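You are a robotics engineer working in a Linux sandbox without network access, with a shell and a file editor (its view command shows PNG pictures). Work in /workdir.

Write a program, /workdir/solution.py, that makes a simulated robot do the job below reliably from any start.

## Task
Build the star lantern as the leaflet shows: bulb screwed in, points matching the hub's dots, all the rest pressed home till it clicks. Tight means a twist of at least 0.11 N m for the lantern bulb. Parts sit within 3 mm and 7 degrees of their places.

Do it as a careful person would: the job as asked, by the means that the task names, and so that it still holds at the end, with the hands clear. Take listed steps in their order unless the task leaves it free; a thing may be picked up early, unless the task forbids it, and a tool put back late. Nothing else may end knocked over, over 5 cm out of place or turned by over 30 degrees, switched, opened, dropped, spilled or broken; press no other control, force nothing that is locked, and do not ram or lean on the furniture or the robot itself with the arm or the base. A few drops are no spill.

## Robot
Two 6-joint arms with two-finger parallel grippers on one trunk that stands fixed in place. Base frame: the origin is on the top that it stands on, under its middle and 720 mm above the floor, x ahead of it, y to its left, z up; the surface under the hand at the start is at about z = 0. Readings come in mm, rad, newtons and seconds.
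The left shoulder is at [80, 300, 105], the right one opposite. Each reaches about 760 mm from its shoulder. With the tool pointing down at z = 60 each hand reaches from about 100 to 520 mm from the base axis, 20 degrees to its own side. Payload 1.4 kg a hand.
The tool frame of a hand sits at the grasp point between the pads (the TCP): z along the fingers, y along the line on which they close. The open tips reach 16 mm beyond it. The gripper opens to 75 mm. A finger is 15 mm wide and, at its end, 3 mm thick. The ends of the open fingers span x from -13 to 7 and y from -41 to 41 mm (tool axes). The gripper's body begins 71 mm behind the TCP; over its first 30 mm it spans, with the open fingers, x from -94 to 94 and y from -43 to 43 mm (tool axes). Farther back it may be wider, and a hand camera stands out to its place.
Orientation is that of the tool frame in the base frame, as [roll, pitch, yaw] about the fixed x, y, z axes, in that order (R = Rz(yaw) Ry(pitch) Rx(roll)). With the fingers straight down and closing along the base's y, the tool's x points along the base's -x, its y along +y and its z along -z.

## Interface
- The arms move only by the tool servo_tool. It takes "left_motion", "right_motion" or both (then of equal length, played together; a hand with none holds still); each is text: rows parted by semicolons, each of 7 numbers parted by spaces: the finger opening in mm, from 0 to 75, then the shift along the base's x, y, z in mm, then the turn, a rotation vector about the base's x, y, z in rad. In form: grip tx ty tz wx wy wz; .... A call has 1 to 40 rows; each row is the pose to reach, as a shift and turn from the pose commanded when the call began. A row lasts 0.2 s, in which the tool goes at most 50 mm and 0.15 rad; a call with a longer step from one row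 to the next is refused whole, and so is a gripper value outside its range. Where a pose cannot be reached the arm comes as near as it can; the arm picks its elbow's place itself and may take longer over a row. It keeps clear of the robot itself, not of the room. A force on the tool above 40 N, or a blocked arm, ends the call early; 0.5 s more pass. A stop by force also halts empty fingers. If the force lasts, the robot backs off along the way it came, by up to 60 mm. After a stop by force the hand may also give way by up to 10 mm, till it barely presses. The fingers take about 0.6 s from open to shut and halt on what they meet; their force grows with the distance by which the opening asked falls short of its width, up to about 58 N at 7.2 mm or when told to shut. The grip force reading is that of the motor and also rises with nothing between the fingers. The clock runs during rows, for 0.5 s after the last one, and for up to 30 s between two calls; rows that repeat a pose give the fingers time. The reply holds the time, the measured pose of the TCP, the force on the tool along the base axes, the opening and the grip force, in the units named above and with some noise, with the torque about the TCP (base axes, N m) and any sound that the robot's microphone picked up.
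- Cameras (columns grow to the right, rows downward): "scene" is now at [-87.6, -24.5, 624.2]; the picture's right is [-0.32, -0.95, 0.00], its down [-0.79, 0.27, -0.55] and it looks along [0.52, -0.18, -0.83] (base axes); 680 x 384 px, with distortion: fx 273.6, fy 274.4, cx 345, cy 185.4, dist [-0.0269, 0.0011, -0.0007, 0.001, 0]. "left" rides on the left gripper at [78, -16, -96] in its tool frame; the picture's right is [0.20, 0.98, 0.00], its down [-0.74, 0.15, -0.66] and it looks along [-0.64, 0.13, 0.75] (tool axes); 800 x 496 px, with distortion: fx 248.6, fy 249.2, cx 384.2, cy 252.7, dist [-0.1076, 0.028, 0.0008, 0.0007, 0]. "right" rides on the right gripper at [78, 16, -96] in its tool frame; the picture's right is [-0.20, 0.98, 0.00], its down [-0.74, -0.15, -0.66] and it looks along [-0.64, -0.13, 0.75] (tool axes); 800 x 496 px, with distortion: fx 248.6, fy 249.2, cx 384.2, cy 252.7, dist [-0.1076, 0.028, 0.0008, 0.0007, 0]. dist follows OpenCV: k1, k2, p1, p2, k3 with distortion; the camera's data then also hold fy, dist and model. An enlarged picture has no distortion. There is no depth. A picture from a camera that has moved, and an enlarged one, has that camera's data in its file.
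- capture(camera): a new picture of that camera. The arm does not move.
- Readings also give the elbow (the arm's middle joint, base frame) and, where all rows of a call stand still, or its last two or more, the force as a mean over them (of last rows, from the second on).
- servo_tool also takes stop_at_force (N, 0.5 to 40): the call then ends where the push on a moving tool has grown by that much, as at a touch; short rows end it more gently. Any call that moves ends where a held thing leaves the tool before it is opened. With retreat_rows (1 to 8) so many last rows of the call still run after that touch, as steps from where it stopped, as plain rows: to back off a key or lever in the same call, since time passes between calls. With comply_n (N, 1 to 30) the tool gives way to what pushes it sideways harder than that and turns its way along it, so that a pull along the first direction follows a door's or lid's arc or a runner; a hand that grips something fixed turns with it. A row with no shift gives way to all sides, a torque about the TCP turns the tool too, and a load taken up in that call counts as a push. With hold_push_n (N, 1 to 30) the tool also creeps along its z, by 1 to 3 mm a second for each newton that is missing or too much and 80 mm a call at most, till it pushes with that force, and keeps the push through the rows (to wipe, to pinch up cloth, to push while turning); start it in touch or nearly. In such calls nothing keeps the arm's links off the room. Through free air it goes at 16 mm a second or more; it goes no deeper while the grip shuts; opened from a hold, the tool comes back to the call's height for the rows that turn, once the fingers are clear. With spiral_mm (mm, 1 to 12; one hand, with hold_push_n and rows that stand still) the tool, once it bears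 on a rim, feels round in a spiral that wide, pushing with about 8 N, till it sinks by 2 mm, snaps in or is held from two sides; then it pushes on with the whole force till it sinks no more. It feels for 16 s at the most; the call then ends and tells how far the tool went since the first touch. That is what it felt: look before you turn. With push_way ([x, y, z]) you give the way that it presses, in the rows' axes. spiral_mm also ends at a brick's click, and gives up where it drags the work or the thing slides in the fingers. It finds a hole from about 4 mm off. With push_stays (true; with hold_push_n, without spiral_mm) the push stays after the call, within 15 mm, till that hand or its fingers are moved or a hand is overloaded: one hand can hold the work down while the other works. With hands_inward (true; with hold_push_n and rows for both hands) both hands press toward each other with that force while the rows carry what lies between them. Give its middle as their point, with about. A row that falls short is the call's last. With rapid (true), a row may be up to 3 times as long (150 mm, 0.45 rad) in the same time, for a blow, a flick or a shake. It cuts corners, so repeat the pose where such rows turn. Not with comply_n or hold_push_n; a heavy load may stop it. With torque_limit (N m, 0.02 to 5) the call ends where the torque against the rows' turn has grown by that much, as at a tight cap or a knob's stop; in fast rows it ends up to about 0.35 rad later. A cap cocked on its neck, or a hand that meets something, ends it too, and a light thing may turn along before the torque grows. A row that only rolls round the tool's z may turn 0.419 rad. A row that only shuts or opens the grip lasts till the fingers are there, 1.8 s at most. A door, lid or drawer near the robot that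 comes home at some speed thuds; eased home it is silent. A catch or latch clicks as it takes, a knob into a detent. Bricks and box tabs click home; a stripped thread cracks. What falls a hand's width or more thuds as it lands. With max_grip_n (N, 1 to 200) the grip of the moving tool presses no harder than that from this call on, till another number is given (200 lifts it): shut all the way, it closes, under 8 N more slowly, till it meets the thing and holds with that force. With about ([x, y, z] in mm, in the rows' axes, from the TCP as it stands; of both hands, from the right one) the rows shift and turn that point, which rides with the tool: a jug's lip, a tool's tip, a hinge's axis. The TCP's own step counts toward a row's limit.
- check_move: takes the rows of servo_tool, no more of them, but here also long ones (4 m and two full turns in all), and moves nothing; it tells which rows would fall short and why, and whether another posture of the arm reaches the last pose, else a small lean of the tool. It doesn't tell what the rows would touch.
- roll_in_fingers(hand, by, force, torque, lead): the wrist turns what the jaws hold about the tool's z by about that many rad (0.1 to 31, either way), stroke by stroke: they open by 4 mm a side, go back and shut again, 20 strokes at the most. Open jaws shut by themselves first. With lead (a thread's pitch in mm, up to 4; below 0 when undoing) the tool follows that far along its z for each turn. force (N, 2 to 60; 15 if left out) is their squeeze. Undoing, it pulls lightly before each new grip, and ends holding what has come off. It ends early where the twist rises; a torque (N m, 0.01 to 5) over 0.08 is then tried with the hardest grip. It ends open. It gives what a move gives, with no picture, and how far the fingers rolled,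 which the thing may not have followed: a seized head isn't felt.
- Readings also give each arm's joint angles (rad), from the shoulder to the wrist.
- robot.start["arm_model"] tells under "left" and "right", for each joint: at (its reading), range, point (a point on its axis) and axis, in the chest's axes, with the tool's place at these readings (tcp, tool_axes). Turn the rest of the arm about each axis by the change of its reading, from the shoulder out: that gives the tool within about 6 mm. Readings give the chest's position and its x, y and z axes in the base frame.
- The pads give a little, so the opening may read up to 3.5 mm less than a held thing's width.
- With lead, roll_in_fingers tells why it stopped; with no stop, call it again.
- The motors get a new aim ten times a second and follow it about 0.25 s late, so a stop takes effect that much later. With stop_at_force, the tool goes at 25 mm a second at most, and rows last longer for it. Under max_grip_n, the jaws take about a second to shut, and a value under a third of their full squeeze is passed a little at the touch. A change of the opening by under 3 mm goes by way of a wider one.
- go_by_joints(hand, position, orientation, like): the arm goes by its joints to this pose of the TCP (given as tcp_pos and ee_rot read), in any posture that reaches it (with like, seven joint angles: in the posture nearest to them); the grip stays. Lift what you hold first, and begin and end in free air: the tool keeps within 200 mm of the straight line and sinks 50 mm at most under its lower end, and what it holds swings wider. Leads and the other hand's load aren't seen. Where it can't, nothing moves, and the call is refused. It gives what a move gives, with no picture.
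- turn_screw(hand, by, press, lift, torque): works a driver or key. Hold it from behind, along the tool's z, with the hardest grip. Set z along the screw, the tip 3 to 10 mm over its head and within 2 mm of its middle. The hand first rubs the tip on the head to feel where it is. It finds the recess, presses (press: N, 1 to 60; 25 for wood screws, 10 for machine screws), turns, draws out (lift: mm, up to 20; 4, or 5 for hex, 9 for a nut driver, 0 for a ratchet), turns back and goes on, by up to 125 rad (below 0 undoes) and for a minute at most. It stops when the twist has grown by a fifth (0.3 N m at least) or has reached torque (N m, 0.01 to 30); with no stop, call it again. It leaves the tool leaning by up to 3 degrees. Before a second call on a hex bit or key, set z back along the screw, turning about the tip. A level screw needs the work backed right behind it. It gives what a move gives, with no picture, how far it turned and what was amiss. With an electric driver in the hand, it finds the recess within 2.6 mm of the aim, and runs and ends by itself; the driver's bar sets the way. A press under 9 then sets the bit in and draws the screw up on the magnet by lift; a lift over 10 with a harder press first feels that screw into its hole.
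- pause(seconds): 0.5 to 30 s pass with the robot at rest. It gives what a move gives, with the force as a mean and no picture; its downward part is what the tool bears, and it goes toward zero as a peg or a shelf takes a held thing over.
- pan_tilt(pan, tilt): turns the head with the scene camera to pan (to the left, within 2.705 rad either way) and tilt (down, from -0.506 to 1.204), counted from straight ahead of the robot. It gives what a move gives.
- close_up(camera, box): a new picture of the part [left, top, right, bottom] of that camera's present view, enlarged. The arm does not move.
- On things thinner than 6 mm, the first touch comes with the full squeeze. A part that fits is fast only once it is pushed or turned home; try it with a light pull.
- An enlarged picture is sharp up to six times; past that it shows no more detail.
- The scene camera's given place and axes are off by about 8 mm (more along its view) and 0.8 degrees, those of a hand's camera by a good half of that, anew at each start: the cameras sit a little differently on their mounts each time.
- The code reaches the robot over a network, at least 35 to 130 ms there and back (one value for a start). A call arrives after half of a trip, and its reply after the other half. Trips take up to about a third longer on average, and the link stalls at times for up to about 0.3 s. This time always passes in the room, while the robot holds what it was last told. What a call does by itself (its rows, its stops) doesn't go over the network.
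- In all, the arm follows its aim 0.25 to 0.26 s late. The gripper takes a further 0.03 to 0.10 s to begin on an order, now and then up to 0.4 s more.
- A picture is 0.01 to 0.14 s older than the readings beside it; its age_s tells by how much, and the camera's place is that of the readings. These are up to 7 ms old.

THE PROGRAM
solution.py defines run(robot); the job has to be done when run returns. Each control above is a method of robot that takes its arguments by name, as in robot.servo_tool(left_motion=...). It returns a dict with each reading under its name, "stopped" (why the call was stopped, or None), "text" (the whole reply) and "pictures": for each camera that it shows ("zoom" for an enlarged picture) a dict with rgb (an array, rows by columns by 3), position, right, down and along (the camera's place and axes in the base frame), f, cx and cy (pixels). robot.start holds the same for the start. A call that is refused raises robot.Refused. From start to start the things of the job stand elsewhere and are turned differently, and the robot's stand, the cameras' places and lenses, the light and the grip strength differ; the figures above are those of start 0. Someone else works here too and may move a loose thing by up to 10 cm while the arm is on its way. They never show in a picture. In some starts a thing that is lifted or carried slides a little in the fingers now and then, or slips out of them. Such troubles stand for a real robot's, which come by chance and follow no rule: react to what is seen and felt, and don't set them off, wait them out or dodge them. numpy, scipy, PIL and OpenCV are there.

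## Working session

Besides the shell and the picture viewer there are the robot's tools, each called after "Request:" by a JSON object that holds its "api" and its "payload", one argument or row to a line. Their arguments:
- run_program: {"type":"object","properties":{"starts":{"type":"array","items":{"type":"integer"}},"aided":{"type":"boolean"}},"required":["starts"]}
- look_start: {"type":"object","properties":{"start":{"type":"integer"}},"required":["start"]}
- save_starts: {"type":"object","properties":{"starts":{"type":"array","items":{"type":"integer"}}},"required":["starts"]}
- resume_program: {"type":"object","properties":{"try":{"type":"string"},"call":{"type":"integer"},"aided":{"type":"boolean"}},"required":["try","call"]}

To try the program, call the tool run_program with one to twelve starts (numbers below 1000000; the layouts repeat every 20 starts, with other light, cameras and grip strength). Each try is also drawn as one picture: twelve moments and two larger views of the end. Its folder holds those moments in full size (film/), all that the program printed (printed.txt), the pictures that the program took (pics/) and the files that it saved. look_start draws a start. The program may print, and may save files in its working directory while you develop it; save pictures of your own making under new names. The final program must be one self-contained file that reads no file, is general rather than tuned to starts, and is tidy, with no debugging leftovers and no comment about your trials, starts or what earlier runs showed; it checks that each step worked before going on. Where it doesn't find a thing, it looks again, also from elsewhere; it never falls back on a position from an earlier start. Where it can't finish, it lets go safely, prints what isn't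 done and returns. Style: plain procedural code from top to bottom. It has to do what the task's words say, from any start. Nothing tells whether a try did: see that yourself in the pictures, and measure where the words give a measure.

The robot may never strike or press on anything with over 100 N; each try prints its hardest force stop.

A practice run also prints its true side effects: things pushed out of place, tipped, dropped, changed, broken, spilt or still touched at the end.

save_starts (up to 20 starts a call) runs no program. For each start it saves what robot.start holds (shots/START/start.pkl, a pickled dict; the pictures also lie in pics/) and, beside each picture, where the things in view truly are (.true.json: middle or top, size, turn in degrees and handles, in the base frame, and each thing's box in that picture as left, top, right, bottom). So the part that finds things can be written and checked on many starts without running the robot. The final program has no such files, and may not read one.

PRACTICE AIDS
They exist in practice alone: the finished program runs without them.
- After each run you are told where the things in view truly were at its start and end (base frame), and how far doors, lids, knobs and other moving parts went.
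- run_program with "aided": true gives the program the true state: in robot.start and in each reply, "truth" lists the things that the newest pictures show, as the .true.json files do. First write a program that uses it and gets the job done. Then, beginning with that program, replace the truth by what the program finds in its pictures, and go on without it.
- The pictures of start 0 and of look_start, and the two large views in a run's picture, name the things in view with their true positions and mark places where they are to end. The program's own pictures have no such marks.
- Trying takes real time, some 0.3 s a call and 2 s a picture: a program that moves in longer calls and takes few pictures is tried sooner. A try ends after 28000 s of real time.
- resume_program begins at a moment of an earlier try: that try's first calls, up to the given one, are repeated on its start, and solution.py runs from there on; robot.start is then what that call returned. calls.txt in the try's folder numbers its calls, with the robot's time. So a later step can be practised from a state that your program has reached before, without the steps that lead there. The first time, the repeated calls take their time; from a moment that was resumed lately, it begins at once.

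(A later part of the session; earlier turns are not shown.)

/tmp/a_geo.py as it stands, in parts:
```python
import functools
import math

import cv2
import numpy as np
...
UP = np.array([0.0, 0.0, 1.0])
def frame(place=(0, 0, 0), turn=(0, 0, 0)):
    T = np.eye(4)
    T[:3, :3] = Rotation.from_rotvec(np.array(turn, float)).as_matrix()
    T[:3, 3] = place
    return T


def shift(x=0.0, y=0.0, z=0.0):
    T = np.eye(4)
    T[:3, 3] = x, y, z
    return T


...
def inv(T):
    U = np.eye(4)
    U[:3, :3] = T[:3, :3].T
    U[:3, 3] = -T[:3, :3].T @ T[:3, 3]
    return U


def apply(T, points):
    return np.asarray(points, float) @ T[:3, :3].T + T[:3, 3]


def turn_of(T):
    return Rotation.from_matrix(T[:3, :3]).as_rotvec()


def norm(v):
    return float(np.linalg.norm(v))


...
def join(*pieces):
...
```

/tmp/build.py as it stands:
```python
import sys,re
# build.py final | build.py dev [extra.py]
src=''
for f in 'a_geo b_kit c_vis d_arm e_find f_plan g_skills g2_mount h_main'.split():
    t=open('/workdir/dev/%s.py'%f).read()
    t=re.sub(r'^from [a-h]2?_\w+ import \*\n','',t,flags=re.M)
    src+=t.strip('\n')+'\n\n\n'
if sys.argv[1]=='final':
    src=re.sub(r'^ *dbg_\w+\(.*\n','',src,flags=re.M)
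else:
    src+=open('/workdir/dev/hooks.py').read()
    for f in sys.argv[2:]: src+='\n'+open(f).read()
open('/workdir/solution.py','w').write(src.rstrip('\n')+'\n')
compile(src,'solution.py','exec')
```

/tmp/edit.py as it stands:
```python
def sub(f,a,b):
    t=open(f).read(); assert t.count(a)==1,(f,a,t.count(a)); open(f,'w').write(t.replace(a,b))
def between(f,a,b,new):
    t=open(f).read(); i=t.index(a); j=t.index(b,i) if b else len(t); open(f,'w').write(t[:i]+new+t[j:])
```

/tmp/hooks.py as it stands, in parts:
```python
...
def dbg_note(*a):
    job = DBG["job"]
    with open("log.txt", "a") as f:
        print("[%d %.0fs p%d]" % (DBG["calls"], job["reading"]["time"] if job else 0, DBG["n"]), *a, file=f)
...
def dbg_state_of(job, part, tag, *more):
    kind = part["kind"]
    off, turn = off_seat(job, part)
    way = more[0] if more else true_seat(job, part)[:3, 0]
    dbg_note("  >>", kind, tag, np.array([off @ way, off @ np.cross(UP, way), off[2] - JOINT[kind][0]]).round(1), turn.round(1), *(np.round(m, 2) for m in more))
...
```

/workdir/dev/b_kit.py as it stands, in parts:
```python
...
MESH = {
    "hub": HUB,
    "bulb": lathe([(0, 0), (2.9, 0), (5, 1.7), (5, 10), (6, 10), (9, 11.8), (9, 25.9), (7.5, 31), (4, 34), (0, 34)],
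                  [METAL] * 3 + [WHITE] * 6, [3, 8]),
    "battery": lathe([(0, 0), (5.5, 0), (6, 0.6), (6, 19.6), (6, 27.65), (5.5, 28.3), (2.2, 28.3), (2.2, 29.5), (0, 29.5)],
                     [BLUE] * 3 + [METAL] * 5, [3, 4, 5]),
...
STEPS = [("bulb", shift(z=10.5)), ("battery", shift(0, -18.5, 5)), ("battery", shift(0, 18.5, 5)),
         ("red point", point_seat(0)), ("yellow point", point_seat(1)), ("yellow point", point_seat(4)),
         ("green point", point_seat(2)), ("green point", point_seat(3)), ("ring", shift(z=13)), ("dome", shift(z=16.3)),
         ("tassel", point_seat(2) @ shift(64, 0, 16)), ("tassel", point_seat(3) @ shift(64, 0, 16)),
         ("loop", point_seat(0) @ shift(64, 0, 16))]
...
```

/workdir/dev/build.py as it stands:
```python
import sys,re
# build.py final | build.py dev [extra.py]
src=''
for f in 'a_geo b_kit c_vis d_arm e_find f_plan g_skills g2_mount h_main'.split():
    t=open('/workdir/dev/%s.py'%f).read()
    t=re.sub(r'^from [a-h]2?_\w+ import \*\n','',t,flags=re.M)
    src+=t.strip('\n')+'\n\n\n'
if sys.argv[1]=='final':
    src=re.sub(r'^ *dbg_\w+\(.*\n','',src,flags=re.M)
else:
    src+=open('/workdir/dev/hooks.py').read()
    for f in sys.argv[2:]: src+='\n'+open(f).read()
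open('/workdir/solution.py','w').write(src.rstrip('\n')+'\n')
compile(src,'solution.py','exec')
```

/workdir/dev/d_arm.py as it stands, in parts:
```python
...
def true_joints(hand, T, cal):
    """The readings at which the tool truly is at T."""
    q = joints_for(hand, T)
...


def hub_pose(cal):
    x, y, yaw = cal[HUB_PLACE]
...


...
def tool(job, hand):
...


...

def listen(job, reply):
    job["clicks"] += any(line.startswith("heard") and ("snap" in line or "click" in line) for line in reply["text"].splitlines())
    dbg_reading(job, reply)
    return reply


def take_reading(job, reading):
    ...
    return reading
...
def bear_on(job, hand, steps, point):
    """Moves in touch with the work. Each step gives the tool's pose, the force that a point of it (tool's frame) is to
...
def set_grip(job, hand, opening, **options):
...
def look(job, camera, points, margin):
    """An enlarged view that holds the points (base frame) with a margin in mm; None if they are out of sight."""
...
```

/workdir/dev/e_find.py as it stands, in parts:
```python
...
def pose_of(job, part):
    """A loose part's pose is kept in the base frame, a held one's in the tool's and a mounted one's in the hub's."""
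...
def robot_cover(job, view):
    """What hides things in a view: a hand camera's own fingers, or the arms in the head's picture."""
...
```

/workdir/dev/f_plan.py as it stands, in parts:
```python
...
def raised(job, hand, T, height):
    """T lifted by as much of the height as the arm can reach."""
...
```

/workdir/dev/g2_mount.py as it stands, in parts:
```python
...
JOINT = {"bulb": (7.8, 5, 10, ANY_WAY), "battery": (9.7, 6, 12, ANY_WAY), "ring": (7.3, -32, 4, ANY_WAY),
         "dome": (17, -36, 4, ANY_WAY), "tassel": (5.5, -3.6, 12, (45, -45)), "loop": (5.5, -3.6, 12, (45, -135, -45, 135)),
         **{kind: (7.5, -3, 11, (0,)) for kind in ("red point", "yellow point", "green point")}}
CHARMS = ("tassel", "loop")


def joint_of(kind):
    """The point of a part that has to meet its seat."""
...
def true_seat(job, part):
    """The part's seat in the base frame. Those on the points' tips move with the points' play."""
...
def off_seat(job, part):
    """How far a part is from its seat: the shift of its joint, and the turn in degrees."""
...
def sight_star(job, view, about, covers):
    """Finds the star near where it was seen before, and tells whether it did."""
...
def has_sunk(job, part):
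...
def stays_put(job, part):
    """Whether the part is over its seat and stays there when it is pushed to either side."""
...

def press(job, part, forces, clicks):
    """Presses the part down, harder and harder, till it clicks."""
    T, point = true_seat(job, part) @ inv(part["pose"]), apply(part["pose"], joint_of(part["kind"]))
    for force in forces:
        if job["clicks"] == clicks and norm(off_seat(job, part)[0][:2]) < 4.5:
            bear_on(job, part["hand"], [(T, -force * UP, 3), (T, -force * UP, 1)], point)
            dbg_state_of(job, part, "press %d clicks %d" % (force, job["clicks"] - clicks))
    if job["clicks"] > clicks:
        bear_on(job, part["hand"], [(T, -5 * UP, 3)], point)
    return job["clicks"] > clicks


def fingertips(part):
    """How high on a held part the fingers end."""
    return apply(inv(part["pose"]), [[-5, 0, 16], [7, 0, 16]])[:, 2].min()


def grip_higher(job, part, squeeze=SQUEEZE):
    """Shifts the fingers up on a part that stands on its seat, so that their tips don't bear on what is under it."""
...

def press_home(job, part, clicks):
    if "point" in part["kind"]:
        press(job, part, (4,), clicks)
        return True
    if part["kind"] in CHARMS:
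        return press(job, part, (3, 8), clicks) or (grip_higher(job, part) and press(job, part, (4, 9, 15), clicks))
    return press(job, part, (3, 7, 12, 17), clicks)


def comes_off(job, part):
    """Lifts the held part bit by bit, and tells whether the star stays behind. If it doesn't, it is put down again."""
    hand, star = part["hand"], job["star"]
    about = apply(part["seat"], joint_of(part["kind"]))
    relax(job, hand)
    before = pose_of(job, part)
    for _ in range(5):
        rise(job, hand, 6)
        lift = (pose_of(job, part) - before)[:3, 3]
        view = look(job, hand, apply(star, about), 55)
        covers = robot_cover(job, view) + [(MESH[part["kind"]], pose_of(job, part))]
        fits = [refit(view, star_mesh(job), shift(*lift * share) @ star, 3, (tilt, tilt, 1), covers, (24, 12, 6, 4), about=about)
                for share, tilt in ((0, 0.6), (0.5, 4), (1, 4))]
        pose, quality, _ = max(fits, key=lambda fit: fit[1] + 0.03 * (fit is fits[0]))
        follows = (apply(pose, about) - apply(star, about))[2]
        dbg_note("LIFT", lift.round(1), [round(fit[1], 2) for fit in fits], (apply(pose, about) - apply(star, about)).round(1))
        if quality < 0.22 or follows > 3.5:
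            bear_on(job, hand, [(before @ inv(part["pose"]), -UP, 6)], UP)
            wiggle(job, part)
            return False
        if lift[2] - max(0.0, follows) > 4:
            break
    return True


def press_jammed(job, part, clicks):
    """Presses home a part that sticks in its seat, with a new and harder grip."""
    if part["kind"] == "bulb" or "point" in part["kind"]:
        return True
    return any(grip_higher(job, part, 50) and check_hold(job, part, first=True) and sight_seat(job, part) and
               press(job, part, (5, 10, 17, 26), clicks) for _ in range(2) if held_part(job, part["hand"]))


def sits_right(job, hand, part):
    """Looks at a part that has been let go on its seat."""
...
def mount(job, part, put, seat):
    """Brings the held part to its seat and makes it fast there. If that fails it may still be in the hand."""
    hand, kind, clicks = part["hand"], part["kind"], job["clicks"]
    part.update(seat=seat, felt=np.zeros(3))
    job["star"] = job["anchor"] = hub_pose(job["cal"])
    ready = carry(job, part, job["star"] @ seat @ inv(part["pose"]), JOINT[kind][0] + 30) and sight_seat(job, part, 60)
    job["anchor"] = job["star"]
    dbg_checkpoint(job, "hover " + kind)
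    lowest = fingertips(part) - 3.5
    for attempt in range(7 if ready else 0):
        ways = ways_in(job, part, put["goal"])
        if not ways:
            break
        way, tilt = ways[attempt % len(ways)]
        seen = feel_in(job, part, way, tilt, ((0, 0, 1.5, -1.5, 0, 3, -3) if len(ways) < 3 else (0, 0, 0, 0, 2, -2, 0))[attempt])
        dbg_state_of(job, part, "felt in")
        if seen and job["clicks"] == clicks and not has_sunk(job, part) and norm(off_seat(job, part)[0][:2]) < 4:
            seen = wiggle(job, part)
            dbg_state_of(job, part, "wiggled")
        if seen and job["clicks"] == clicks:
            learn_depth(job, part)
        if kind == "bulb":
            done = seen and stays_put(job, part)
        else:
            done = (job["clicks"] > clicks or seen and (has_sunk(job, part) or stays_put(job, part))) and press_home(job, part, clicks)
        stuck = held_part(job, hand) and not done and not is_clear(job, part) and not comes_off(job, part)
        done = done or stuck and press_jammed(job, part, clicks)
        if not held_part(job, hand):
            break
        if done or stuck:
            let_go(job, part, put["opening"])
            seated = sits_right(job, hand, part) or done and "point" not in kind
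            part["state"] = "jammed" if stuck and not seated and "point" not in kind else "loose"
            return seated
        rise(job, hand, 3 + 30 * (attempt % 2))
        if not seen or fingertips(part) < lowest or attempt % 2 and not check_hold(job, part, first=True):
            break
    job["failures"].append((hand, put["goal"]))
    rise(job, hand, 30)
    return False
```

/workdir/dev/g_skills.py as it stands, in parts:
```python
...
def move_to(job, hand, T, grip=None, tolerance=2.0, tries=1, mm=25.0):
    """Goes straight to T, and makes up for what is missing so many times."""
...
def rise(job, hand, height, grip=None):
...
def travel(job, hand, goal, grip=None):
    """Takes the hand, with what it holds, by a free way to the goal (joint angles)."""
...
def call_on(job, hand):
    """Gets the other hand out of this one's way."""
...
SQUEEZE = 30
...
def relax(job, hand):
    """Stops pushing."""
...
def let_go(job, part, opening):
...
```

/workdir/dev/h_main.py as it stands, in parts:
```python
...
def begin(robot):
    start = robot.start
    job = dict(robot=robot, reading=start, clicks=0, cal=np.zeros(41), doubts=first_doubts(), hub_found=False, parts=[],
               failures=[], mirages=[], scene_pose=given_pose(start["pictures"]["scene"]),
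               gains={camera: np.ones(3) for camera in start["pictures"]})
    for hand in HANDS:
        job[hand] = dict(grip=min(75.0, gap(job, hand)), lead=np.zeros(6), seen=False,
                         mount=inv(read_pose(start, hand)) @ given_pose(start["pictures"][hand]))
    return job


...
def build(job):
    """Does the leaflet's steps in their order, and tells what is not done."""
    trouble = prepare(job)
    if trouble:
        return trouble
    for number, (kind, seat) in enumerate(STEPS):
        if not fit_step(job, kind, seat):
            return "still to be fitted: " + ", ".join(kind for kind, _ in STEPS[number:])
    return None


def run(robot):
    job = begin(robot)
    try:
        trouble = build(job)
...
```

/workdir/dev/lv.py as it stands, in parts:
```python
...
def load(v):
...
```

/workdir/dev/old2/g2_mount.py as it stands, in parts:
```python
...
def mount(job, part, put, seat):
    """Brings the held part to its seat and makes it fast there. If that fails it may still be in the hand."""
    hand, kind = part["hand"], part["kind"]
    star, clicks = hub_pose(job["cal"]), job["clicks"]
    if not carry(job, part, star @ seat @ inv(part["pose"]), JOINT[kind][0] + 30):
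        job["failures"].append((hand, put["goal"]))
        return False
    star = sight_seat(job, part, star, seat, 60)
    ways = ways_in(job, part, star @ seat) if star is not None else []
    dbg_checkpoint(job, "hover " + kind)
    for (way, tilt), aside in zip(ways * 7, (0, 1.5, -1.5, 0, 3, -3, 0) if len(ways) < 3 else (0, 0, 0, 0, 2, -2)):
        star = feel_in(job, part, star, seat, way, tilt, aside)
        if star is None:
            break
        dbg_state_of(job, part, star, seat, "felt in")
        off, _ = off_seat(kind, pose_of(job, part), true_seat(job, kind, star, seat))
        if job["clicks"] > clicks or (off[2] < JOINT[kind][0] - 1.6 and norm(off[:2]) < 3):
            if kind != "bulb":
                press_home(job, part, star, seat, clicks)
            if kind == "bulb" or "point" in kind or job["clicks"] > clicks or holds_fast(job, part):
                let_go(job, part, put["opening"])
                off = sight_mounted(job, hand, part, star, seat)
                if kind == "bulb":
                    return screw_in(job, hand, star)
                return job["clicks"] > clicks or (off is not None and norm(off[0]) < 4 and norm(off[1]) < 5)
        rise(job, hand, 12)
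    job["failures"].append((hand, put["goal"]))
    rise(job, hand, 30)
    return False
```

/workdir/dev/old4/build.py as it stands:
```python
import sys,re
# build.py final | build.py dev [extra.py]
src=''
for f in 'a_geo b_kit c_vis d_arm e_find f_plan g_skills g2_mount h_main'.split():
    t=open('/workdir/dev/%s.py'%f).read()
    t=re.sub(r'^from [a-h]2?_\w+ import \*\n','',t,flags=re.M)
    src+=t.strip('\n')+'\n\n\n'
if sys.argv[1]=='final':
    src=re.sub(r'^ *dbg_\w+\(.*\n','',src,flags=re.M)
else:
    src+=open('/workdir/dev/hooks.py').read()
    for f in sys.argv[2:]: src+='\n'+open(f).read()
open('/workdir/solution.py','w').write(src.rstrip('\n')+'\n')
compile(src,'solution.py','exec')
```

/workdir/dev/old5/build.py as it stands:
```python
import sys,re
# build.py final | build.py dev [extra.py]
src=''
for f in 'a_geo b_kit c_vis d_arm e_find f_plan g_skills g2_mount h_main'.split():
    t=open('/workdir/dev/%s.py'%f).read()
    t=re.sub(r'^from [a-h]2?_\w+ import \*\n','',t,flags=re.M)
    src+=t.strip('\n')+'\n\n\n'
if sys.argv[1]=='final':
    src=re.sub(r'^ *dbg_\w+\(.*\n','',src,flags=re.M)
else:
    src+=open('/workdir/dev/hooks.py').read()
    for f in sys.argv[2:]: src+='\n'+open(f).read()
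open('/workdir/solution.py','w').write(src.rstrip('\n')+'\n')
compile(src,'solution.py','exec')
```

```bash
cd /workdir/dev; mkdir -p old7; cp [a-h]*_*.py hooks.py old7/; ./r <<'EOF'
from edit import *
sub('a_geo.py','import math\n','import math\nimport re\n')
between('d_arm.py','def listen(job, reply):','    dbg_reading','''def listen(job, reply):
    """Counts the parts that are heard to click home, less those that pop out again."""
    for sound in re.findall("snap|click|pop", " ".join(re.findall("^heard.*", reply["text"], re.M))):
        job["fast"] = sound != "pop"
        job["clicks"] += 1 if job["fast"] else -1
''')
sub('h_main.py','clicks=0, cal','clicks=0, fast=False, cal')
between('g2_mount.py','def press(job, part, forces, clicks):','def fingertips','''def press(job, part, forces):
    """Presses the part down, harder and harder, till it clicks."""
    T, point = true_seat(job, part) @ inv(part["pose"]), apply(part["pose"], joint_of(part["kind"]))
    for force in forces:
        if not job["fast"] and norm(off_seat(job, part)[0][:2]) < 4.5:
            bear_on(job, part["hand"], [(T, -force * UP, 3), (T, -force * UP, 1)], point)
            dbg_state_of(job, part, "press %d clicks %d" % (force, job["fast"]))
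    if job["fast"]:
        bear_on(job, part["hand"], [(T, -5 * UP, 3)], point)
    return job["fast"]


''')
between('g2_mount.py','def press_home(job, part, clicks):','def comes_off','''def press_home(job, part):
    if "point" in part["kind"]:
        press(job, part, (4,))
        return True
    if part["kind"] in CHARMS:
        return press(job, part, (3, 8)) or (grip_higher(job, part) and press(job, part, (4, 9, 15)))
    return press(job, part, (3, 7, 12, 17))


def press_on_top(job, part):
    """Presses with shut fingers on a part that has been let go on its seat, and tells whether it clicked."""
    hand, kind, attitude = part["hand"], part["kind"], part["attitude"]
    tip = np.array([0.4 + np.clip(-15 * attitude[2, 0], -3, 3), 0, 16])

    def pose(height):
        top = apply(true_seat(job, part), [0, 0, MESH[kind]["points"][:, 2].max() + height])
        return shift(*top - apply(attitude, tip + [34 * (kind == "ring"), 0, 0])) @ attitude

    def sees_seat(span):
        view = look(job, hand, true_seat(job, part)[:3, 3], span)
        return view and sight_star(job, view, part["seat"][:3, 3], robot_cover(job, view) + [(MESH[kind], true_seat(job, part))])

    job["star"] = job["anchor"] = hub_pose(job["cal"])
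    job["fast"] = False
    if not (call_on(job, hand) and travel(job, hand, true_joints(hand, raised(job, hand, pose(0), 40), job["cal"])) and sees_seat(80)):
        return False
    job["anchor"] = job["star"]
    set_grip(job, hand, 0, max_grip_n=SQUEEZE)
    if move_to(job, hand, pose(JOINT[kind][0] + 5)) and sees_seat(55) and move_to(job, hand, pose(JOINT[kind][0]), tolerance=1.0, mm=5.0):
        for force in (3, 7, 12, 17):
            if not job["fast"]:
                bear_on(job, hand, [(pose(0), -force * UP, 4), (pose(0), -force * UP, 1)], tip)
                dbg_note("ON TOP", kind, force, job["fast"], (apply(tool(job, hand), tip) - apply(pose(0), tip)).round(1))
        relax(job, hand)
    rise(job, hand, 45)
    set_grip(job, hand, 40)
    return job["fast"]


''')
sub('g2_mount.py','def press_jammed(job, part, clicks):','def press_jammed(job, part):')
sub('g2_mount.py','(5, 10, 17, 26), clicks)','(5, 10, 17, 26))')
sub('g2_mount.py','''    if part["kind"] == "bulb" or "point" in part["kind"]:
        return True
    return any(grip''','''    if part["kind"] not in CLICKING:
        return True
    return any(grip''')
sub('g2_mount.py','''CHARMS = ("tassel", "loop")
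''','''CHARMS = ("tassel", "loop")
CLICKING = ("battery", "ring", "dome", *CHARMS)
''')
sub('g2_mount.py','''    hand, kind, clicks = part["hand"], part["kind"], job["clicks"]
    part.update(seat=seat, felt=np.zeros(3))
''','''    hand, kind = part["hand"], part["kind"]
    part.update(seat=seat, felt=np.zeros(3))
    job["fast"] = False
''')
sub('g2_mount.py','if seen and job["clicks"] == clicks and not has_sunk','if seen and not job["fast"] and not has_sunk')
sub('g2_mount.py','if seen and job["clicks"] == clicks:','if seen and not job["fast"]:')
sub('g2_mount.py','(job["clicks"] > clicks or seen and (has_sunk(job, part) or stays_put(job, part))) and press_home(job, part, clicks)','(job["fast"] or seen and (has_sunk(job, part) or stays_put(job, part))) and press_home(job, part)')
sub('g2_mount.py','press_jammed(job, part, clicks)','press_jammed(job, part)')
sub('g2_mount.py','''            let_go(job, part, put["opening"])
            seated = sits_right(job, hand, part) or done and "point" not in kind
''','''            part["attitude"] = frame(turn=turn_of(tool(job, hand)))
            let_go(job, part, put["opening"])
            seated = sits_right(job, hand, part) or done and kind == "bulb"
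            if kind in CLICKING:
                seated = job["fast"] or press_on_top(job, part) or seated
''')
sub('h_main.py','''kind for kind, _ in STEPS[number:])
    return None
''','''kind for kind, _ in STEPS[number:])
    wanted = sum(kind in CLICKING for kind, _ in STEPS)
    for part in job["parts"]:
        if job["clicks"] < wanted and part["state"] == "mounted" and part["kind"] in ("dome", *CHARMS):
            press_on_top(job, part)
    return "one of the parts has not clicked home" if job["clicks"] < wanted else None
''')
EOF
cat > e13.py <<'EOF'
def restore_state(robot, run, calls):
    job = pickle.load(open("/workdir/runs/%s/state_%d.pkl" % (run, calls), "rb"))
    robot.start = dict(robot.start, pictures=job.pop("lens"))
    job["robot"] = robot; job["fast"] = False
    take_reading(job, robot.pause(seconds=0.5))
    return job
def dev_run(robot):
    job = restore_state(robot, "034_start324", 538)
    parts = [p for p in job["parts"] if p["state"] == "mounted" and p["kind"] == "tassel"]
    part = min(parts, key=lambda p: norm(pose_of(job, p)[:3, 3] - tool(job, p["hand"])[:3, 3]))
    part["attitude"] = frame(turn=turn_of(tool(job, part["hand"])))
    dbg_note("result", press_on_top(job, part))
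    for kind in ("dome",):
        part = [p for p in job["parts"] if p["kind"] == kind][0]
        part["attitude"] = frame(turn=turn_of(tool(job, parts[-1]["hand"]))); 
        dbg_note(part["hand"], parts[-1]["hand"], parts[0]["hand"])
        part["attitude"] = frame(turn=turn_of(tool(job, part["hand"])))
        dbg_note("result", press_on_top(job, part))
EOF
python3 build.py dev e13.py
```

```text
(no output)
```

Request:
{"api": "resume_program", "payload": {
  "try": "034_start324",
  "call": 538
}}

```text
start 324: the program ran to its end; ended at 768 s after 26 calls; force stops 0; side effects: none; picture: runs/035_start324/film.png
truly, at the start (base frame, mm): red star point middle [398.0, 180.0, 22.0], turned 9.0 degrees; yellow star point middle [170.0, -21.0, 21.0], turned -83.0 degrees; yellow star point middle [288.0, 167.0, 22.0], turned -115.0 degrees; green star point middle [484.0, 326.0, 22.0], turned 163.0 degrees; green star point middle [130.0, 181.0, 14.0], turned 65.0 degrees; lantern bulb middle [180.0, -111.0, 26.0], turned -115.0 degrees; short battery middle [256.0, -290.0, 24.0], turned -150.0 degrees; short battery middle [454.0, -218.0, 24.0], turned 175.0 degrees; locking ring middle [359.0, -191.0, 19.0], turned 23.0 degrees; lantern dome middle [389.0, -332.0, 39.0], turned -28.0 degrees; tassel middle [327.0, -492.0, 9.0], turned -14.0 degrees; tassel middle [145.0, -279.0, 9.0], turned 175.0 degrees; star lantern leaflet middle [603.0, -360.0, 133.0], turned -90.0 degrees; lantern hub middle [327.0, -50.0, 19.0], turned -90.0 degrees; black project board middle [335.0, -50.0, 15.0], turned -90.0 degrees; small yellow t-shirt middle [606.0, 29.0, 32.0], its own corners (two of the hem, then the upper outer ends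) [[527.0, 25.0, 1.0], [599.0, 33.0, 1.0], [655.0, -69.0, 1.0], [551.0, 106.0, 1.0]], the middle of its top edge [690.0, 6.0, 5.0], 21% lying open
truly, at the end (base frame, mm): red star point middle [412.0, -49.0, 22.0], turned -90.0 degrees; yellow star point middle [357.0, 26.0, 22.0], turned -18.0 degrees; yellow star point middle [357.0, -125.0, 22.0], turned -162.0 degrees; green star point middle [268.0, -4.0, 22.0], turned 55.0 degrees; green star point middle [268.0, -95.0, 22.0], turned 125.0 degrees; locking ring middle [333.0, -49.0, 32.0], turned 56.0 degrees; lantern dome middle [333.0, -49.0, 55.0], turned 79.0 degrees; tassel middle [215.0, 33.0, 22.0], turned 54.0 degrees; tassel middle [216.0, -132.0, 22.0], turned 125.0 degrees; hanging loop middle [226.0, -380.0, 30.0], turned -90.0 degrees; lantern hub middle [327.0, -49.0, 19.0], turned -90.0 degrees; black project board middle [335.0, -50.0, 15.0], turned -90.0 degrees; small yellow t-shirt middle [606.0, 29.0, 32.0], its own corners (two of the hem, then the upper outer ends) [[527.0, 25.0, 1.0], [599.0, 33.0, 1.0], [655.0, -69.0, 1.0], [551.0, 106.0, 1.0]], the middle of its top edge [690.0, 6.0, 5.0], 21% lying open; star lantern leaflet middle [603.0, -360.0, 133.0], turned -90.0 degrees
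```

```bash
cd /workdir/dev; cut -c1-200 ../runs/035_start324/log.txt
```

```text
[3 740s p1] star 0.52 [-3.2 -0.6 -1.8] [-0.4  0.2  0.4]
[6 744s p1] moved, off by [-0.5  0.3  1.5] [ 0.1 -0.1  0.1]
[7 744s p2] star 0.58 [0.6 0.4 0.3] [-0.1 -0.1 -0.3]
[9 746s p2] moved, off by [-1.8 -0.1 -0.2] [-0.2  0.3 -0.1]
[10 746s p2] TEXT None heard: snap [-0.4, 0.6, 0.5] [-2.7, 0.3, 6.5]
[10 748s p2] ON TOP tassel 3 True [-1.6 -0.2  2.2]
[13 751s p2] result True
[13 751s p2] right right right
[15 753s p3] star 0.48 [-4.1 -0.1 -1.5] [-0.4  0.2 -0. ]
[17 756s p3] moved, off by [ 1.1  0.3 -1.3] [ 0.1  0.1 -0.1]
[18 756s p4] star 0.60 [ 0.2  0.7 -0. ] [-0.2 -0.2  0.1]
[19 758s p4] moved, off by [-0.5  0.4 -0.4] [-0.   0.1  0.1]
[20 760s p4] ON TOP dome 3 False [ 2.3 -2.1  1.1]
[21 761s p4] ON TOP dome 7 False [ 1.5 -2.1 -0.3]
[22 763s p4] ON TOP dome 12 False [ 2.3 -2.  -1.8]
[23 764s p4] ON TOP dome 17 False [ 2.4 -2.5 -3.3]
[26 768s p4] result False
[26 768s p4] END real 1325
```

```bash
cd /workdir/dev; sed -n 60,200p a_geo.py; cat c_vis.py
```

```text
def angle(a, b):
    return math.degrees(math.acos(np.clip(unit(np.asarray(a, float)) @ unit(np.asarray(b, float)), -1, 1)))


def yaw_of(T):
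    return math.degrees(math.atan2(T[1, 0], T[0, 0]))


def wrap(degrees, period=360.0):
    return (degrees + period / 2) % period - period / 2


def turn_between(a, b):
    """The smallest turn, as a rotation vector, that takes direction a to direction b."""
    return unit(np.cross(a, b)) * math.radians(angle(a, b))


def turned(T, turn, about):
    return frame(about, turn) @ shift(*-np.asarray(about, float)) @ T


# ---------------------------------------------------------------- meshes

ANY, WHITE, GOLD, RED, GREEN, PINK, BLUE, DARK, METAL, WOOD = range(10)


def loft(rings, colours, sharp=None):
    """Quads between rings of equal length. The rings run anticlockwise about the way in which the outer skin goes."""
    rings = np.array(rings, float)
    m, n = rings.shape[:2]
    index = np.arange(m * n).reshape(m, n)
    ahead = np.roll(index, -1, 1)
    quads = np.stack([index[:-1], ahead[:-1], ahead[1:], index[1:]], -1).reshape(-1, 4)
    face = np.arange((m - 1) * n).reshape(m - 1, n)
    across = np.stack([index[1:-1], ahead[1:-1], face[1:], face[:-1]], -1).reshape(-1, 4)
    along = np.stack([index[1:], index[:-1], face, np.roll(face, 1, 1)], -1).reshape(-1, 4)
    creases = np.isin(np.repeat(np.arange(1, m - 1), n), range(m) if sharp is None else sharp)
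    return dict(points=rings.reshape(-1, 3), quads=quads, colour=np.repeat(np.broadcast_to(colours, m - 1), n),
                edges=np.vstack([across, along]), crease=np.r_[creases, np.full(len(along), n <= 6)])


def lathe(profile, colours, sharp=None, n=24, at=np.eye(4)):
    a = np.arange(n) * 2 * np.pi / n
    return loft([apply(at, np.c_[r * np.cos(a), r * np.sin(a), np.full(n, z)]) for r, z in profile], colours, sharp)


def level(outline, z):
    return np.c_[outline, np.full(len(outline), z)]


def prism(outline, low, high, colour, sharp=None):
    middle = np.broadcast_to(np.mean(outline, 0), np.shape(outline))
    return loft([level(middle, low), level(outline, low), level(outline, high), level(middle, high)], colour, sharp)


def oblong(x0, x1, half):
    return np.array([[x0, -half], [x1, -half], [x1, half], [x0, half]], float)


def disc(x, y, z, r, colour, around):
    return lathe([(r + 0.3, z + 0.02), (r, z + 0.03), (0, z + 0.04)], [around, colour], n=12, at=shift(x, y))


def wire(a, b, r, colour):
    a, b = np.array(a, float), np.array(b, float)
    at = frame(a, turn_between([0, 0, 1], b - a))
    return lathe([(r, z) for z in np.linspace(0, norm(b - a), 2 + int(abs(b[2] - a[2]) / 3))], colour, [], 8, at)


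def moved(mesh, T):
    return dict(mesh, points=apply(T, mesh["points"]))


def join(*pieces):
    points, quads, edges, p, q = [], [], [], 0, 0
    for piece in pieces:
        points.append(piece["points"])
        quads.append(piece["quads"] + p)
        edges.append(piece["edges"] + [p, p, q, q])
        p, q = p + len(piece["points"]), q + len(piece["quads"])
    return dict(points=np.vstack(points), quads=np.vstack(quads), edges=np.vstack(edges),
                colour=np.concatenate([piece["colour"] for piece in pieces]),
                crease=np.concatenate([piece["crease"] for piece in pieces]))


from a_geo import *
# ---------------------------------------------------------------- pictures

def ramp(v, zero, one):
    return np.clip((v - np.float32(zero)) / np.float32(one - zero), 0, 1)


def colour_maps(rgb):
    """How well each pixel fits each colour of the kit, from 0 to 1."""
    rgb = cv2.GaussianBlur(rgb, (0, 0), 0.8)
    (red, green, blue), (hue, sat, val) = cv2.split(rgb), cv2.split(cv2.cvtColor(rgb, cv2.COLOR_RGB2HSV))
    hue = np.where(hue > 290, hue - 360, hue)
    lit = ramp(val, 10, 25)

    def band(a, b, c, d, pale, full):
        return ramp(hue, a, b) * ramp(hue, d, c) * ramp(sat, pale, full) * lit

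    maps = np.ones((10,) + hue.shape, np.float32)
    maps[GOLD] = np.maximum(band(26, 34, 56, 66, 0.58, 0.72), band(38, 43, 58, 66, 0.24, 0.34) * ramp(val, 150, 190))
    maps[RED] = band(-14, -8, 12, 22, 0.45, 0.62)
    maps[GREEN] = band(62, 85, 170, 190, 0.14, 0.28)
    maps[WHITE] = ramp(sat, 0.45, 0.35) * ramp(val, 70, 110) * (1 - band(60, 75, 170, 190, 0.12, 0.22))
    maps[PINK] = band(-50, -38, -14, -8, 0.35, 0.5)
    maps[BLUE] = ramp((blue - green) / (blue + green + 10), 0.02, 0.07) * ramp(blue / (red + 1), 0.68, 0.85)
    maps[DARK] = ramp(val, 110, 60)
    maps[METAL] = ramp(sat, 0.7, 0.45)
    maps[WOOD] = band(12, 22, 38, 46, 0.25, 0.38) * ramp(sat, 0.74, 0.62)
    return maps


def make_view(picture, gains):
    """A picture, balanced by the camera's gains. Where its red is overexposed, that is estimated from the other two."""
    red, green, blue = cv2.split(picture["rgb"].astype(np.float32))
    red = np.where(red > 250, np.maximum(red, 1.3 * green - 0.3 * blue), red)
    rgb = cv2.merge([red, green, blue]) * np.float32(gains)
    log = np.log(cv2.GaussianBlur(rgb, (0, 0), 0.9) + 14)
    grey = log.mean(2, keepdims=True)
    return dict(f=picture["f"], centre=np.array([picture["cx"], picture["cy"]]), rgb=picture["rgb"],
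                size=np.array(rgb.shape[1::-1]), tone=2 * log - 1.3 * grey, maps=colour_maps(rgb))


def pixels(view, points):
    """Pixels of points that are given in the camera's frame."""
    return view["centre"] + view["f"] * points[..., :2] / np.maximum(points[..., 2:], 5)


def facing(points, quads):
    corners = points[quads]
    normals = unit(np.cross(corners[:, 2] - corners[:, 0], corners[:, 3] - corners[:, 1]))
    return normals, np.einsum("ij,ij->i", normals, corners.mean(1)) < -1e-6


def hidden(spots, points, quads, margin):
    """Which spots lie behind one of the quads (all in the camera's frame)."""
    quads = quads[facing(points, quads)[1] & (points[quads, 2].min(1) > 5)]
    if not len(quads) or not len(spots):
        return np.zeros(len(spots), bool)
    flat, aim = points[:, :2] / np.maximum(points[:, 2:], 5), spots[:, :2] / spots[:, 2:]
    low, high = flat[quads].min(1), flat[quads].max(1)
    i, j = np.nonzero((aim[:, None, 0] >= low[:, 0]) & (aim[:, None, 0] <= high[:, 0]) &
                      (aim[:, None, 1] >= low[:, 1]) & (aim[:, None, 1] <= high[:, 1]))
    covered = np.zeros(len(spots), bool)
    for corners in ([0, 1, 2], [0, 2, 3]):
        tri = quads[j][:, corners]
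        d = flat[tri] - aim[i, None]
        e = np.roll(d, -1, 1)
        w = np.roll(d[..., 0] * e[..., 1] - d[..., 1] * e[..., 0], -1, 1)
        total = w.sum(1)
        inside = (w <= 0).all(1) & (total < -1e-12)
        depth = total[inside] / (w[inside] / points[tri[inside], 2]).sum(1)
        covered[i[inside][depth < spots[i[inside], 2] - margin]] = True
    return covered


def outline(view, mesh, T, covers=(), count=420):
    """Spots on the visible edges of a mesh at T (camera frame), with their normals in the picture and the colours
    to be expected on either side."""
    points = apply(T, mesh["points"])
    normals, front = facing(points, mesh["quads"])
    a, b, left, right = mesh["edges"].T
    colour = mesh["colour"]
    bent = np.einsum("ij,ij->i", normals[left], normals[right]) < 0.87
    rim = front[left] != front[right]
    sight = -unit(points[a])
    open_ = np.minimum(np.einsum("ij,ij->i", normals[left], sight), np.einsum("ij,ij->i", normals[right], sight)) > 0.1
    crease = open_ & mesh["crease"] & (bent | (colour[left] != colour[right]))
    real = np.abs(normals).sum(1) > 0.5
    at = pixels(view, points)
    shown = ((np.maximum(at[a], at[b]) > 0) & (np.minimum(at[a], at[b]) < view["size"])).all(1)
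    used = np.flatnonzero((rim | crease) & real[left] & real[right] & shown & (np.minimum(points[a, 2], points[b, 2]) > 10))
    span = at[b[used]] - at[a[used]]
    ends = np.cumsum(np.linalg.norm(span, axis=1))
    marks = np.arange(1.0, ends[-1], max(3.0, ends[-1] / (1.5 * count))) if len(used) else np.zeros(0)
    k = np.searchsorted(ends, marks)
    edge, part = used[k], 1 - (ends[k] - marks) / np.linalg.norm(span[k], axis=1)
    spots = points[a[edge]] * (1 - part[:, None]) + points[b[edge]] * part[:, None]
    normal = unit(span[k]) @ [[0, -1], [1, 0]]
    inner, outer = np.where(front[left[edge]], colour[left[edge]], ANY), np.where(front[right[edge]], colour[right[edge]], ANY)
    flip = ~front[left[edge]]
    inner, outer, normal[flip] = np.where(flip, outer, inner), np.where(flip, ANY, outer), -normal[flip]
    place = pixels(view, spots)
    keep = ((place > 3) & (place < view["size"] - 4)).all(1)
    aside = np.c_[normal, np.zeros(len(spots))] * spots[:, 2:] / view["f"]
    keep[keep] = ~hidden((spots - aside * rim[edge, None])[keep], points, mesh["quads"], 0.6)
    for other, U in covers:
        for side in (-4, 4):
            keep[keep] = ~hidden((spots + side * aside)[keep], apply(U, other["points"]), other["quads"], 0.0)
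    return dict(spots=apply(inv(T), spots[keep]), normal=normal[keep], inner=inner[keep], outer=outer[keep],
                edge=edge[keep], part=part[keep], share=keep.mean() if len(keep) else 0.0)


def read_at(image, places):
    places = places.astype(np.float32)
    return cv2.remap(image, places[..., 0], places[..., 1], cv2.INTER_LINEAR, borderMode=cv2.BORDER_REPLICATE)


def edge_candidates(view, line, T, reach):
    """Along each spot's normal: where the picture has edges, and how well their colours fit."""
    place, normal = pixels(view, apply(T, line["spots"])), line["normal"]
    steps = np.arange(-reach - 3, reach + 4)
    path = place[:, None] + steps[None, :, None] * normal[:, None]
    side = (normal @ [[0, 1], [-1, 0]])[:, None] * 1.5
    tone = (read_at(view["tone"], path) + read_at(view["tone"], path + side) + read_at(view["tone"], path - side)) / 3
    slope = np.linalg.norm(tone[:, 2:] - tone[:, :-2], axis=2)
    before, here, after = slope[:, 1:-3], slope[:, 2:-2], slope[:, 3:-1]
    offset = steps[3:-3] + np.clip(0.5 * (before - after) / np.minimum(before - 2 * here + after, -1e-6), -0.5, 0.5)
    fit = np.ones(here.shape, np.float32)
    for colour in np.unique(np.r_[line["inner"], line["outer"]]):
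        rows = (line["inner"] == colour) | (line["outer"] == colour)
        if colour != ANY:
            seen = read_at(view["maps"][colour], path[rows])
            inside, outside = np.maximum(seen[:, 6:], seen[:, 5:-1]), np.maximum(seen[:, :-6], seen[:, 1:-5])
            is_in, is_out = (line["inner"][rows] == colour)[:, None], (line["outer"][rows] == colour)[:, None]
            fit[rows] *= np.where(is_in, 0.08 + 0.92 * inside, 1) * np.where(is_out, 0.08 + 0.92 * outside, 1)
            if colour not in (DARK, METAL):
                fit[rows] *= np.where(is_in & ~is_out, 1 - 0.5 * seen[:, :-6], 1)
    worth = np.where((here > before) & (here >= after), ramp(here, 0.012, 0.09) * (0.7 + 0.3 * ramp(here, 0.1, 0.4)), 0)
    return place, offset, worth * fit


def pick_edges(offset, worth, now, width):
    score = worth * np.exp(-0.5 * ((offset - now[:, None]) / width) ** 2)
    rows, best = np.arange(len(now)), score.argmax(1)
    return offset[rows, best] - now, score[rows, best]


def fit_pose(view, mesh, T, stiff=None, reaches=(14, 7, 4), covers=(), prior=None):
    """Moves T (camera frame) till the mesh's edges lie on the picture's. stiff is the information matrix that ties
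    it to the prior, for a shift and turn in the prior's axes. Gives the pose, the share of edges found and the
    information matrix of the picture alone."""
    prior = T if prior is None else prior
    stiff = spread(30, 20) if stiff is None else stiff
    quality, known = 0.0, np.zeros((6, 6))
    for reach in reaches:
        line = outline(view, mesh, T, covers)
        if len(line["spots"]) < 12:
            return T, 0.0, np.zeros((6, 6))
        place, offset, worth = edge_candidates(view, line, T, reach)
        for width in np.geomspace(0.7 * reach, max(1.0, 0.22 * reach), 5):
            points = apply(T, line["spots"])
            miss, weight = pick_edges(offset, worth, ((pixels(view, points) - place) * line["normal"]).sum(1), width)
            pull = np.c_[line["normal"], -(line["normal"] * points[:, :2]).sum(1) / points[:, 2]] * view["f"] / points[:, 2:]
            pull = pull @ T[:3, :3]
            J = np.c_[pull, np.cross(line["spots"], pull)]
            weight = weight * min(1.0, 60 / len(weight)) / max(1.0, 0.5 * width) ** 2
            known = J.T @ (J * weight[:, None])
            off = inv(prior) @ T
            step = np.linalg.solve(known + stiff, J.T @ (weight * miss) - stiff @ np.r_[off[:3, 3], turn_of(off)])
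            T = T @ frame(step[:3], step[3:])
        now = ((pixels(view, apply(T, line["spots"])) - place) * line["normal"]).sum(1)
        quality = float(pick_edges(offset, worth, now, 1.6)[1].mean())
    return T, quality, known


def spread(mm, degrees):
    return np.diag(1 / np.r_[np.broadcast_to(mm, 3), np.radians(np.broadcast_to(degrees, 3))] ** 2)


def paint(view, mesh, T, scale, canvas=None):
    """The mesh at T (camera frame) as a picture of colour numbers."""
    if canvas is None:
        canvas = np.zeros(np.round(view["size"][::-1] * scale).astype(int), np.uint8)
    points = apply(T, mesh["points"])
    shown = np.flatnonzero(facing(points, mesh["quads"])[1] & (points[mesh["quads"], 2].min(1) > 5))
    corners = np.round(((pixels(view, points) + 0.5) * scale - 0.5) * 8).astype(np.int32)[mesh["quads"]]
    for i in shown[np.argsort(-points[mesh["quads"][shown], 2].mean(1))]:
        cv2.fillConvexPoly(canvas, corners[i], int(mesh["colour"][i]), shift=3)
    return canvas
```

```bash
cd /workdir/dev; python3 build.py final; cat > lint.py <<'EOF'
import ast, builtins, collections
src=open('/workdir/solution.py').read(); tree=ast.parse(src)
loads=collections.Counter(n.id for n in ast.walk(tree) if isinstance(n,ast.Name) and isinstance(n.ctx,ast.Load))
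top=set()
for n in tree.body:
    if isinstance(n,ast.FunctionDef): top.add(n.name)
    elif isinstance(n,(ast.Import,ast.ImportFrom)): top|={a.asname or a.name for a in n.names}
    elif isinstance(n,(ast.Assign,ast.AugAssign)):
        for t in (n.targets if isinstance(n,ast.Assign) else [n.target]):
            top|={m.id for m in ast.walk(t) if isinstance(m,ast.Name)}
print('unused top:',[t for t in top if not loads[t]])
for f in [n for n in tree.body if isinstance(n,ast.FunctionDef)]:
    st={n.id for n in ast.walk(f) if isinstance(n,ast.Name) and isinstance(n.ctx,ast.Store)}|{a.arg for n in ast.walk(f) if isinstance(n,ast.arguments) for a in n.args+([n.vararg] if n.vararg else [])+([n.kwarg] if n.kwarg else [])}|{n.name for n in ast.walk(f) if isinstance(n,(ast.FunctionDef,ast.ExceptHandler)) and n is not f and n.name}
    ld={n.id for n in ast.walk(f) if isinstance(n,ast.Name) and isinstance(n.ctx,ast.Load)}
    un=st-ld-{'_'}; ud=ld-st-top-set(dir(builtins)); sh=st&top
    if un or ud or sh: print(f.name,'unused',un,'undefined',ud,'shadows',sh)
print(len(src.splitlines()),'lines; longest',max(map(len,src.splitlines())), 'over 140:',sum(len(l)>140 for l in src.splitlines()))
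EOF
python3 lint.py; grep -n "dbg\|tbulb\|truth\|open(" ../solution.py; grep -n "#" ../solution.py | cut -c1-200
```

```text
unused top: ['run']
level unused set() undefined set() shadows {'outline'}
prism unused set() undefined set() shadows {'outline'}
finger_mesh unused set() undefined set() shadows {'gap'}
hidden unused set() undefined set() shadows {'covered'}
fit_pose unused set() undefined set() shadows {'miss'}
learn unused set() undefined set() shadows {'miss'}
play_rows unused set() undefined set() shadows {'grip'}
play_path unused set() undefined set() shadows {'grip'}
glide unused set() undefined set() shadows {'grip'}
match unused set() undefined set() shadows {'level'}
move_to unused set() undefined set() shadows {'grip'}
rise unused set() undefined set() shadows {'grip'}
travel unused set() undefined set() shadows {'grip'}
grip unused {'kind'} undefined set() shadows set()
sight_held unused {'change'} undefined set() shadows set()
stays_put unused set() undefined set() shadows {'push'}
2332 lines; longest 152 over 140: 7
12:# ---------------------------------------------------------------- frames (4 x 4, mm and rad)
82:# ---------------------------------------------------------------- meshes
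146:# ---------------------------------------------------------------- the kit
147:# The hub's frame lies under its middle on the board, x toward the red side. A point's frame lies under the middle of
148:# its broad end, x toward its tip. A tassel's and the loop's lie under the square hole, x away from the star.
152:LEAFLET, SHIRT = (174.0, -524.0, -98.0), (178.0, -30.0, 175.0)  # behind the board: near edge, right end, left end
193:TASSEL_ROLL = 62.0  # at which a lying tassel comes to rest on a corner of its eye
256:# For fitting edges; those of the bulb's glass are often in deep shade.
267:# The leaflet's steps in their order, each with its seat in the hub's frame.
301:# ---------------------------------------------------------------- pictures
490:# ---------------------------------------------------------------- the arms
547:# ---------------------------------------------------------------- calibration
548:# One vector holds what differs from the readings: for each arm its joints' offsets, their sag under weight and its
549:# camera's seat; the scene camera's seat; and the hub's x, y and yaw. Every sight of the hub refines it.
615:# ---------------------------------------------------------------- moving
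737:# ---------------------------------------------------------------- looking
797:# ---------------------------------------------------------------- finding things
973:    if kind == "battery":  # its colour alone doesn't tell which way it points
1044:# ---------------------------------------------------------------- grasps
1104:# Pushes with shut fingers, for a point that lies where it can't be gripped: the face (x into it), the length of the push,
1105:# and how the point is likely to move. Those near the tip swing it round its broad end.
1112:# ---------------------------------------------------------------- room to move
1423:# ---------------------------------------------------------------- going places
1487:# ---------------------------------------------------------------- calibrating and searching
1589:# ---------------------------------------------------------------- taking a part and putting it down
1801:# ---------------------------------------------------------------- mounting a part
1802:# While a hand works at the star, job["star"] is the star's pose as that hand's camera last saw it.
1804:# For each kind: how far above its seat it first meets the star, the radius of its joint (below 0 where the part has the
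1805:# hole), the tilt with which it is felt in, and the bearings along which it may slide.
2202:# ---------------------------------------------------------------- the job
```

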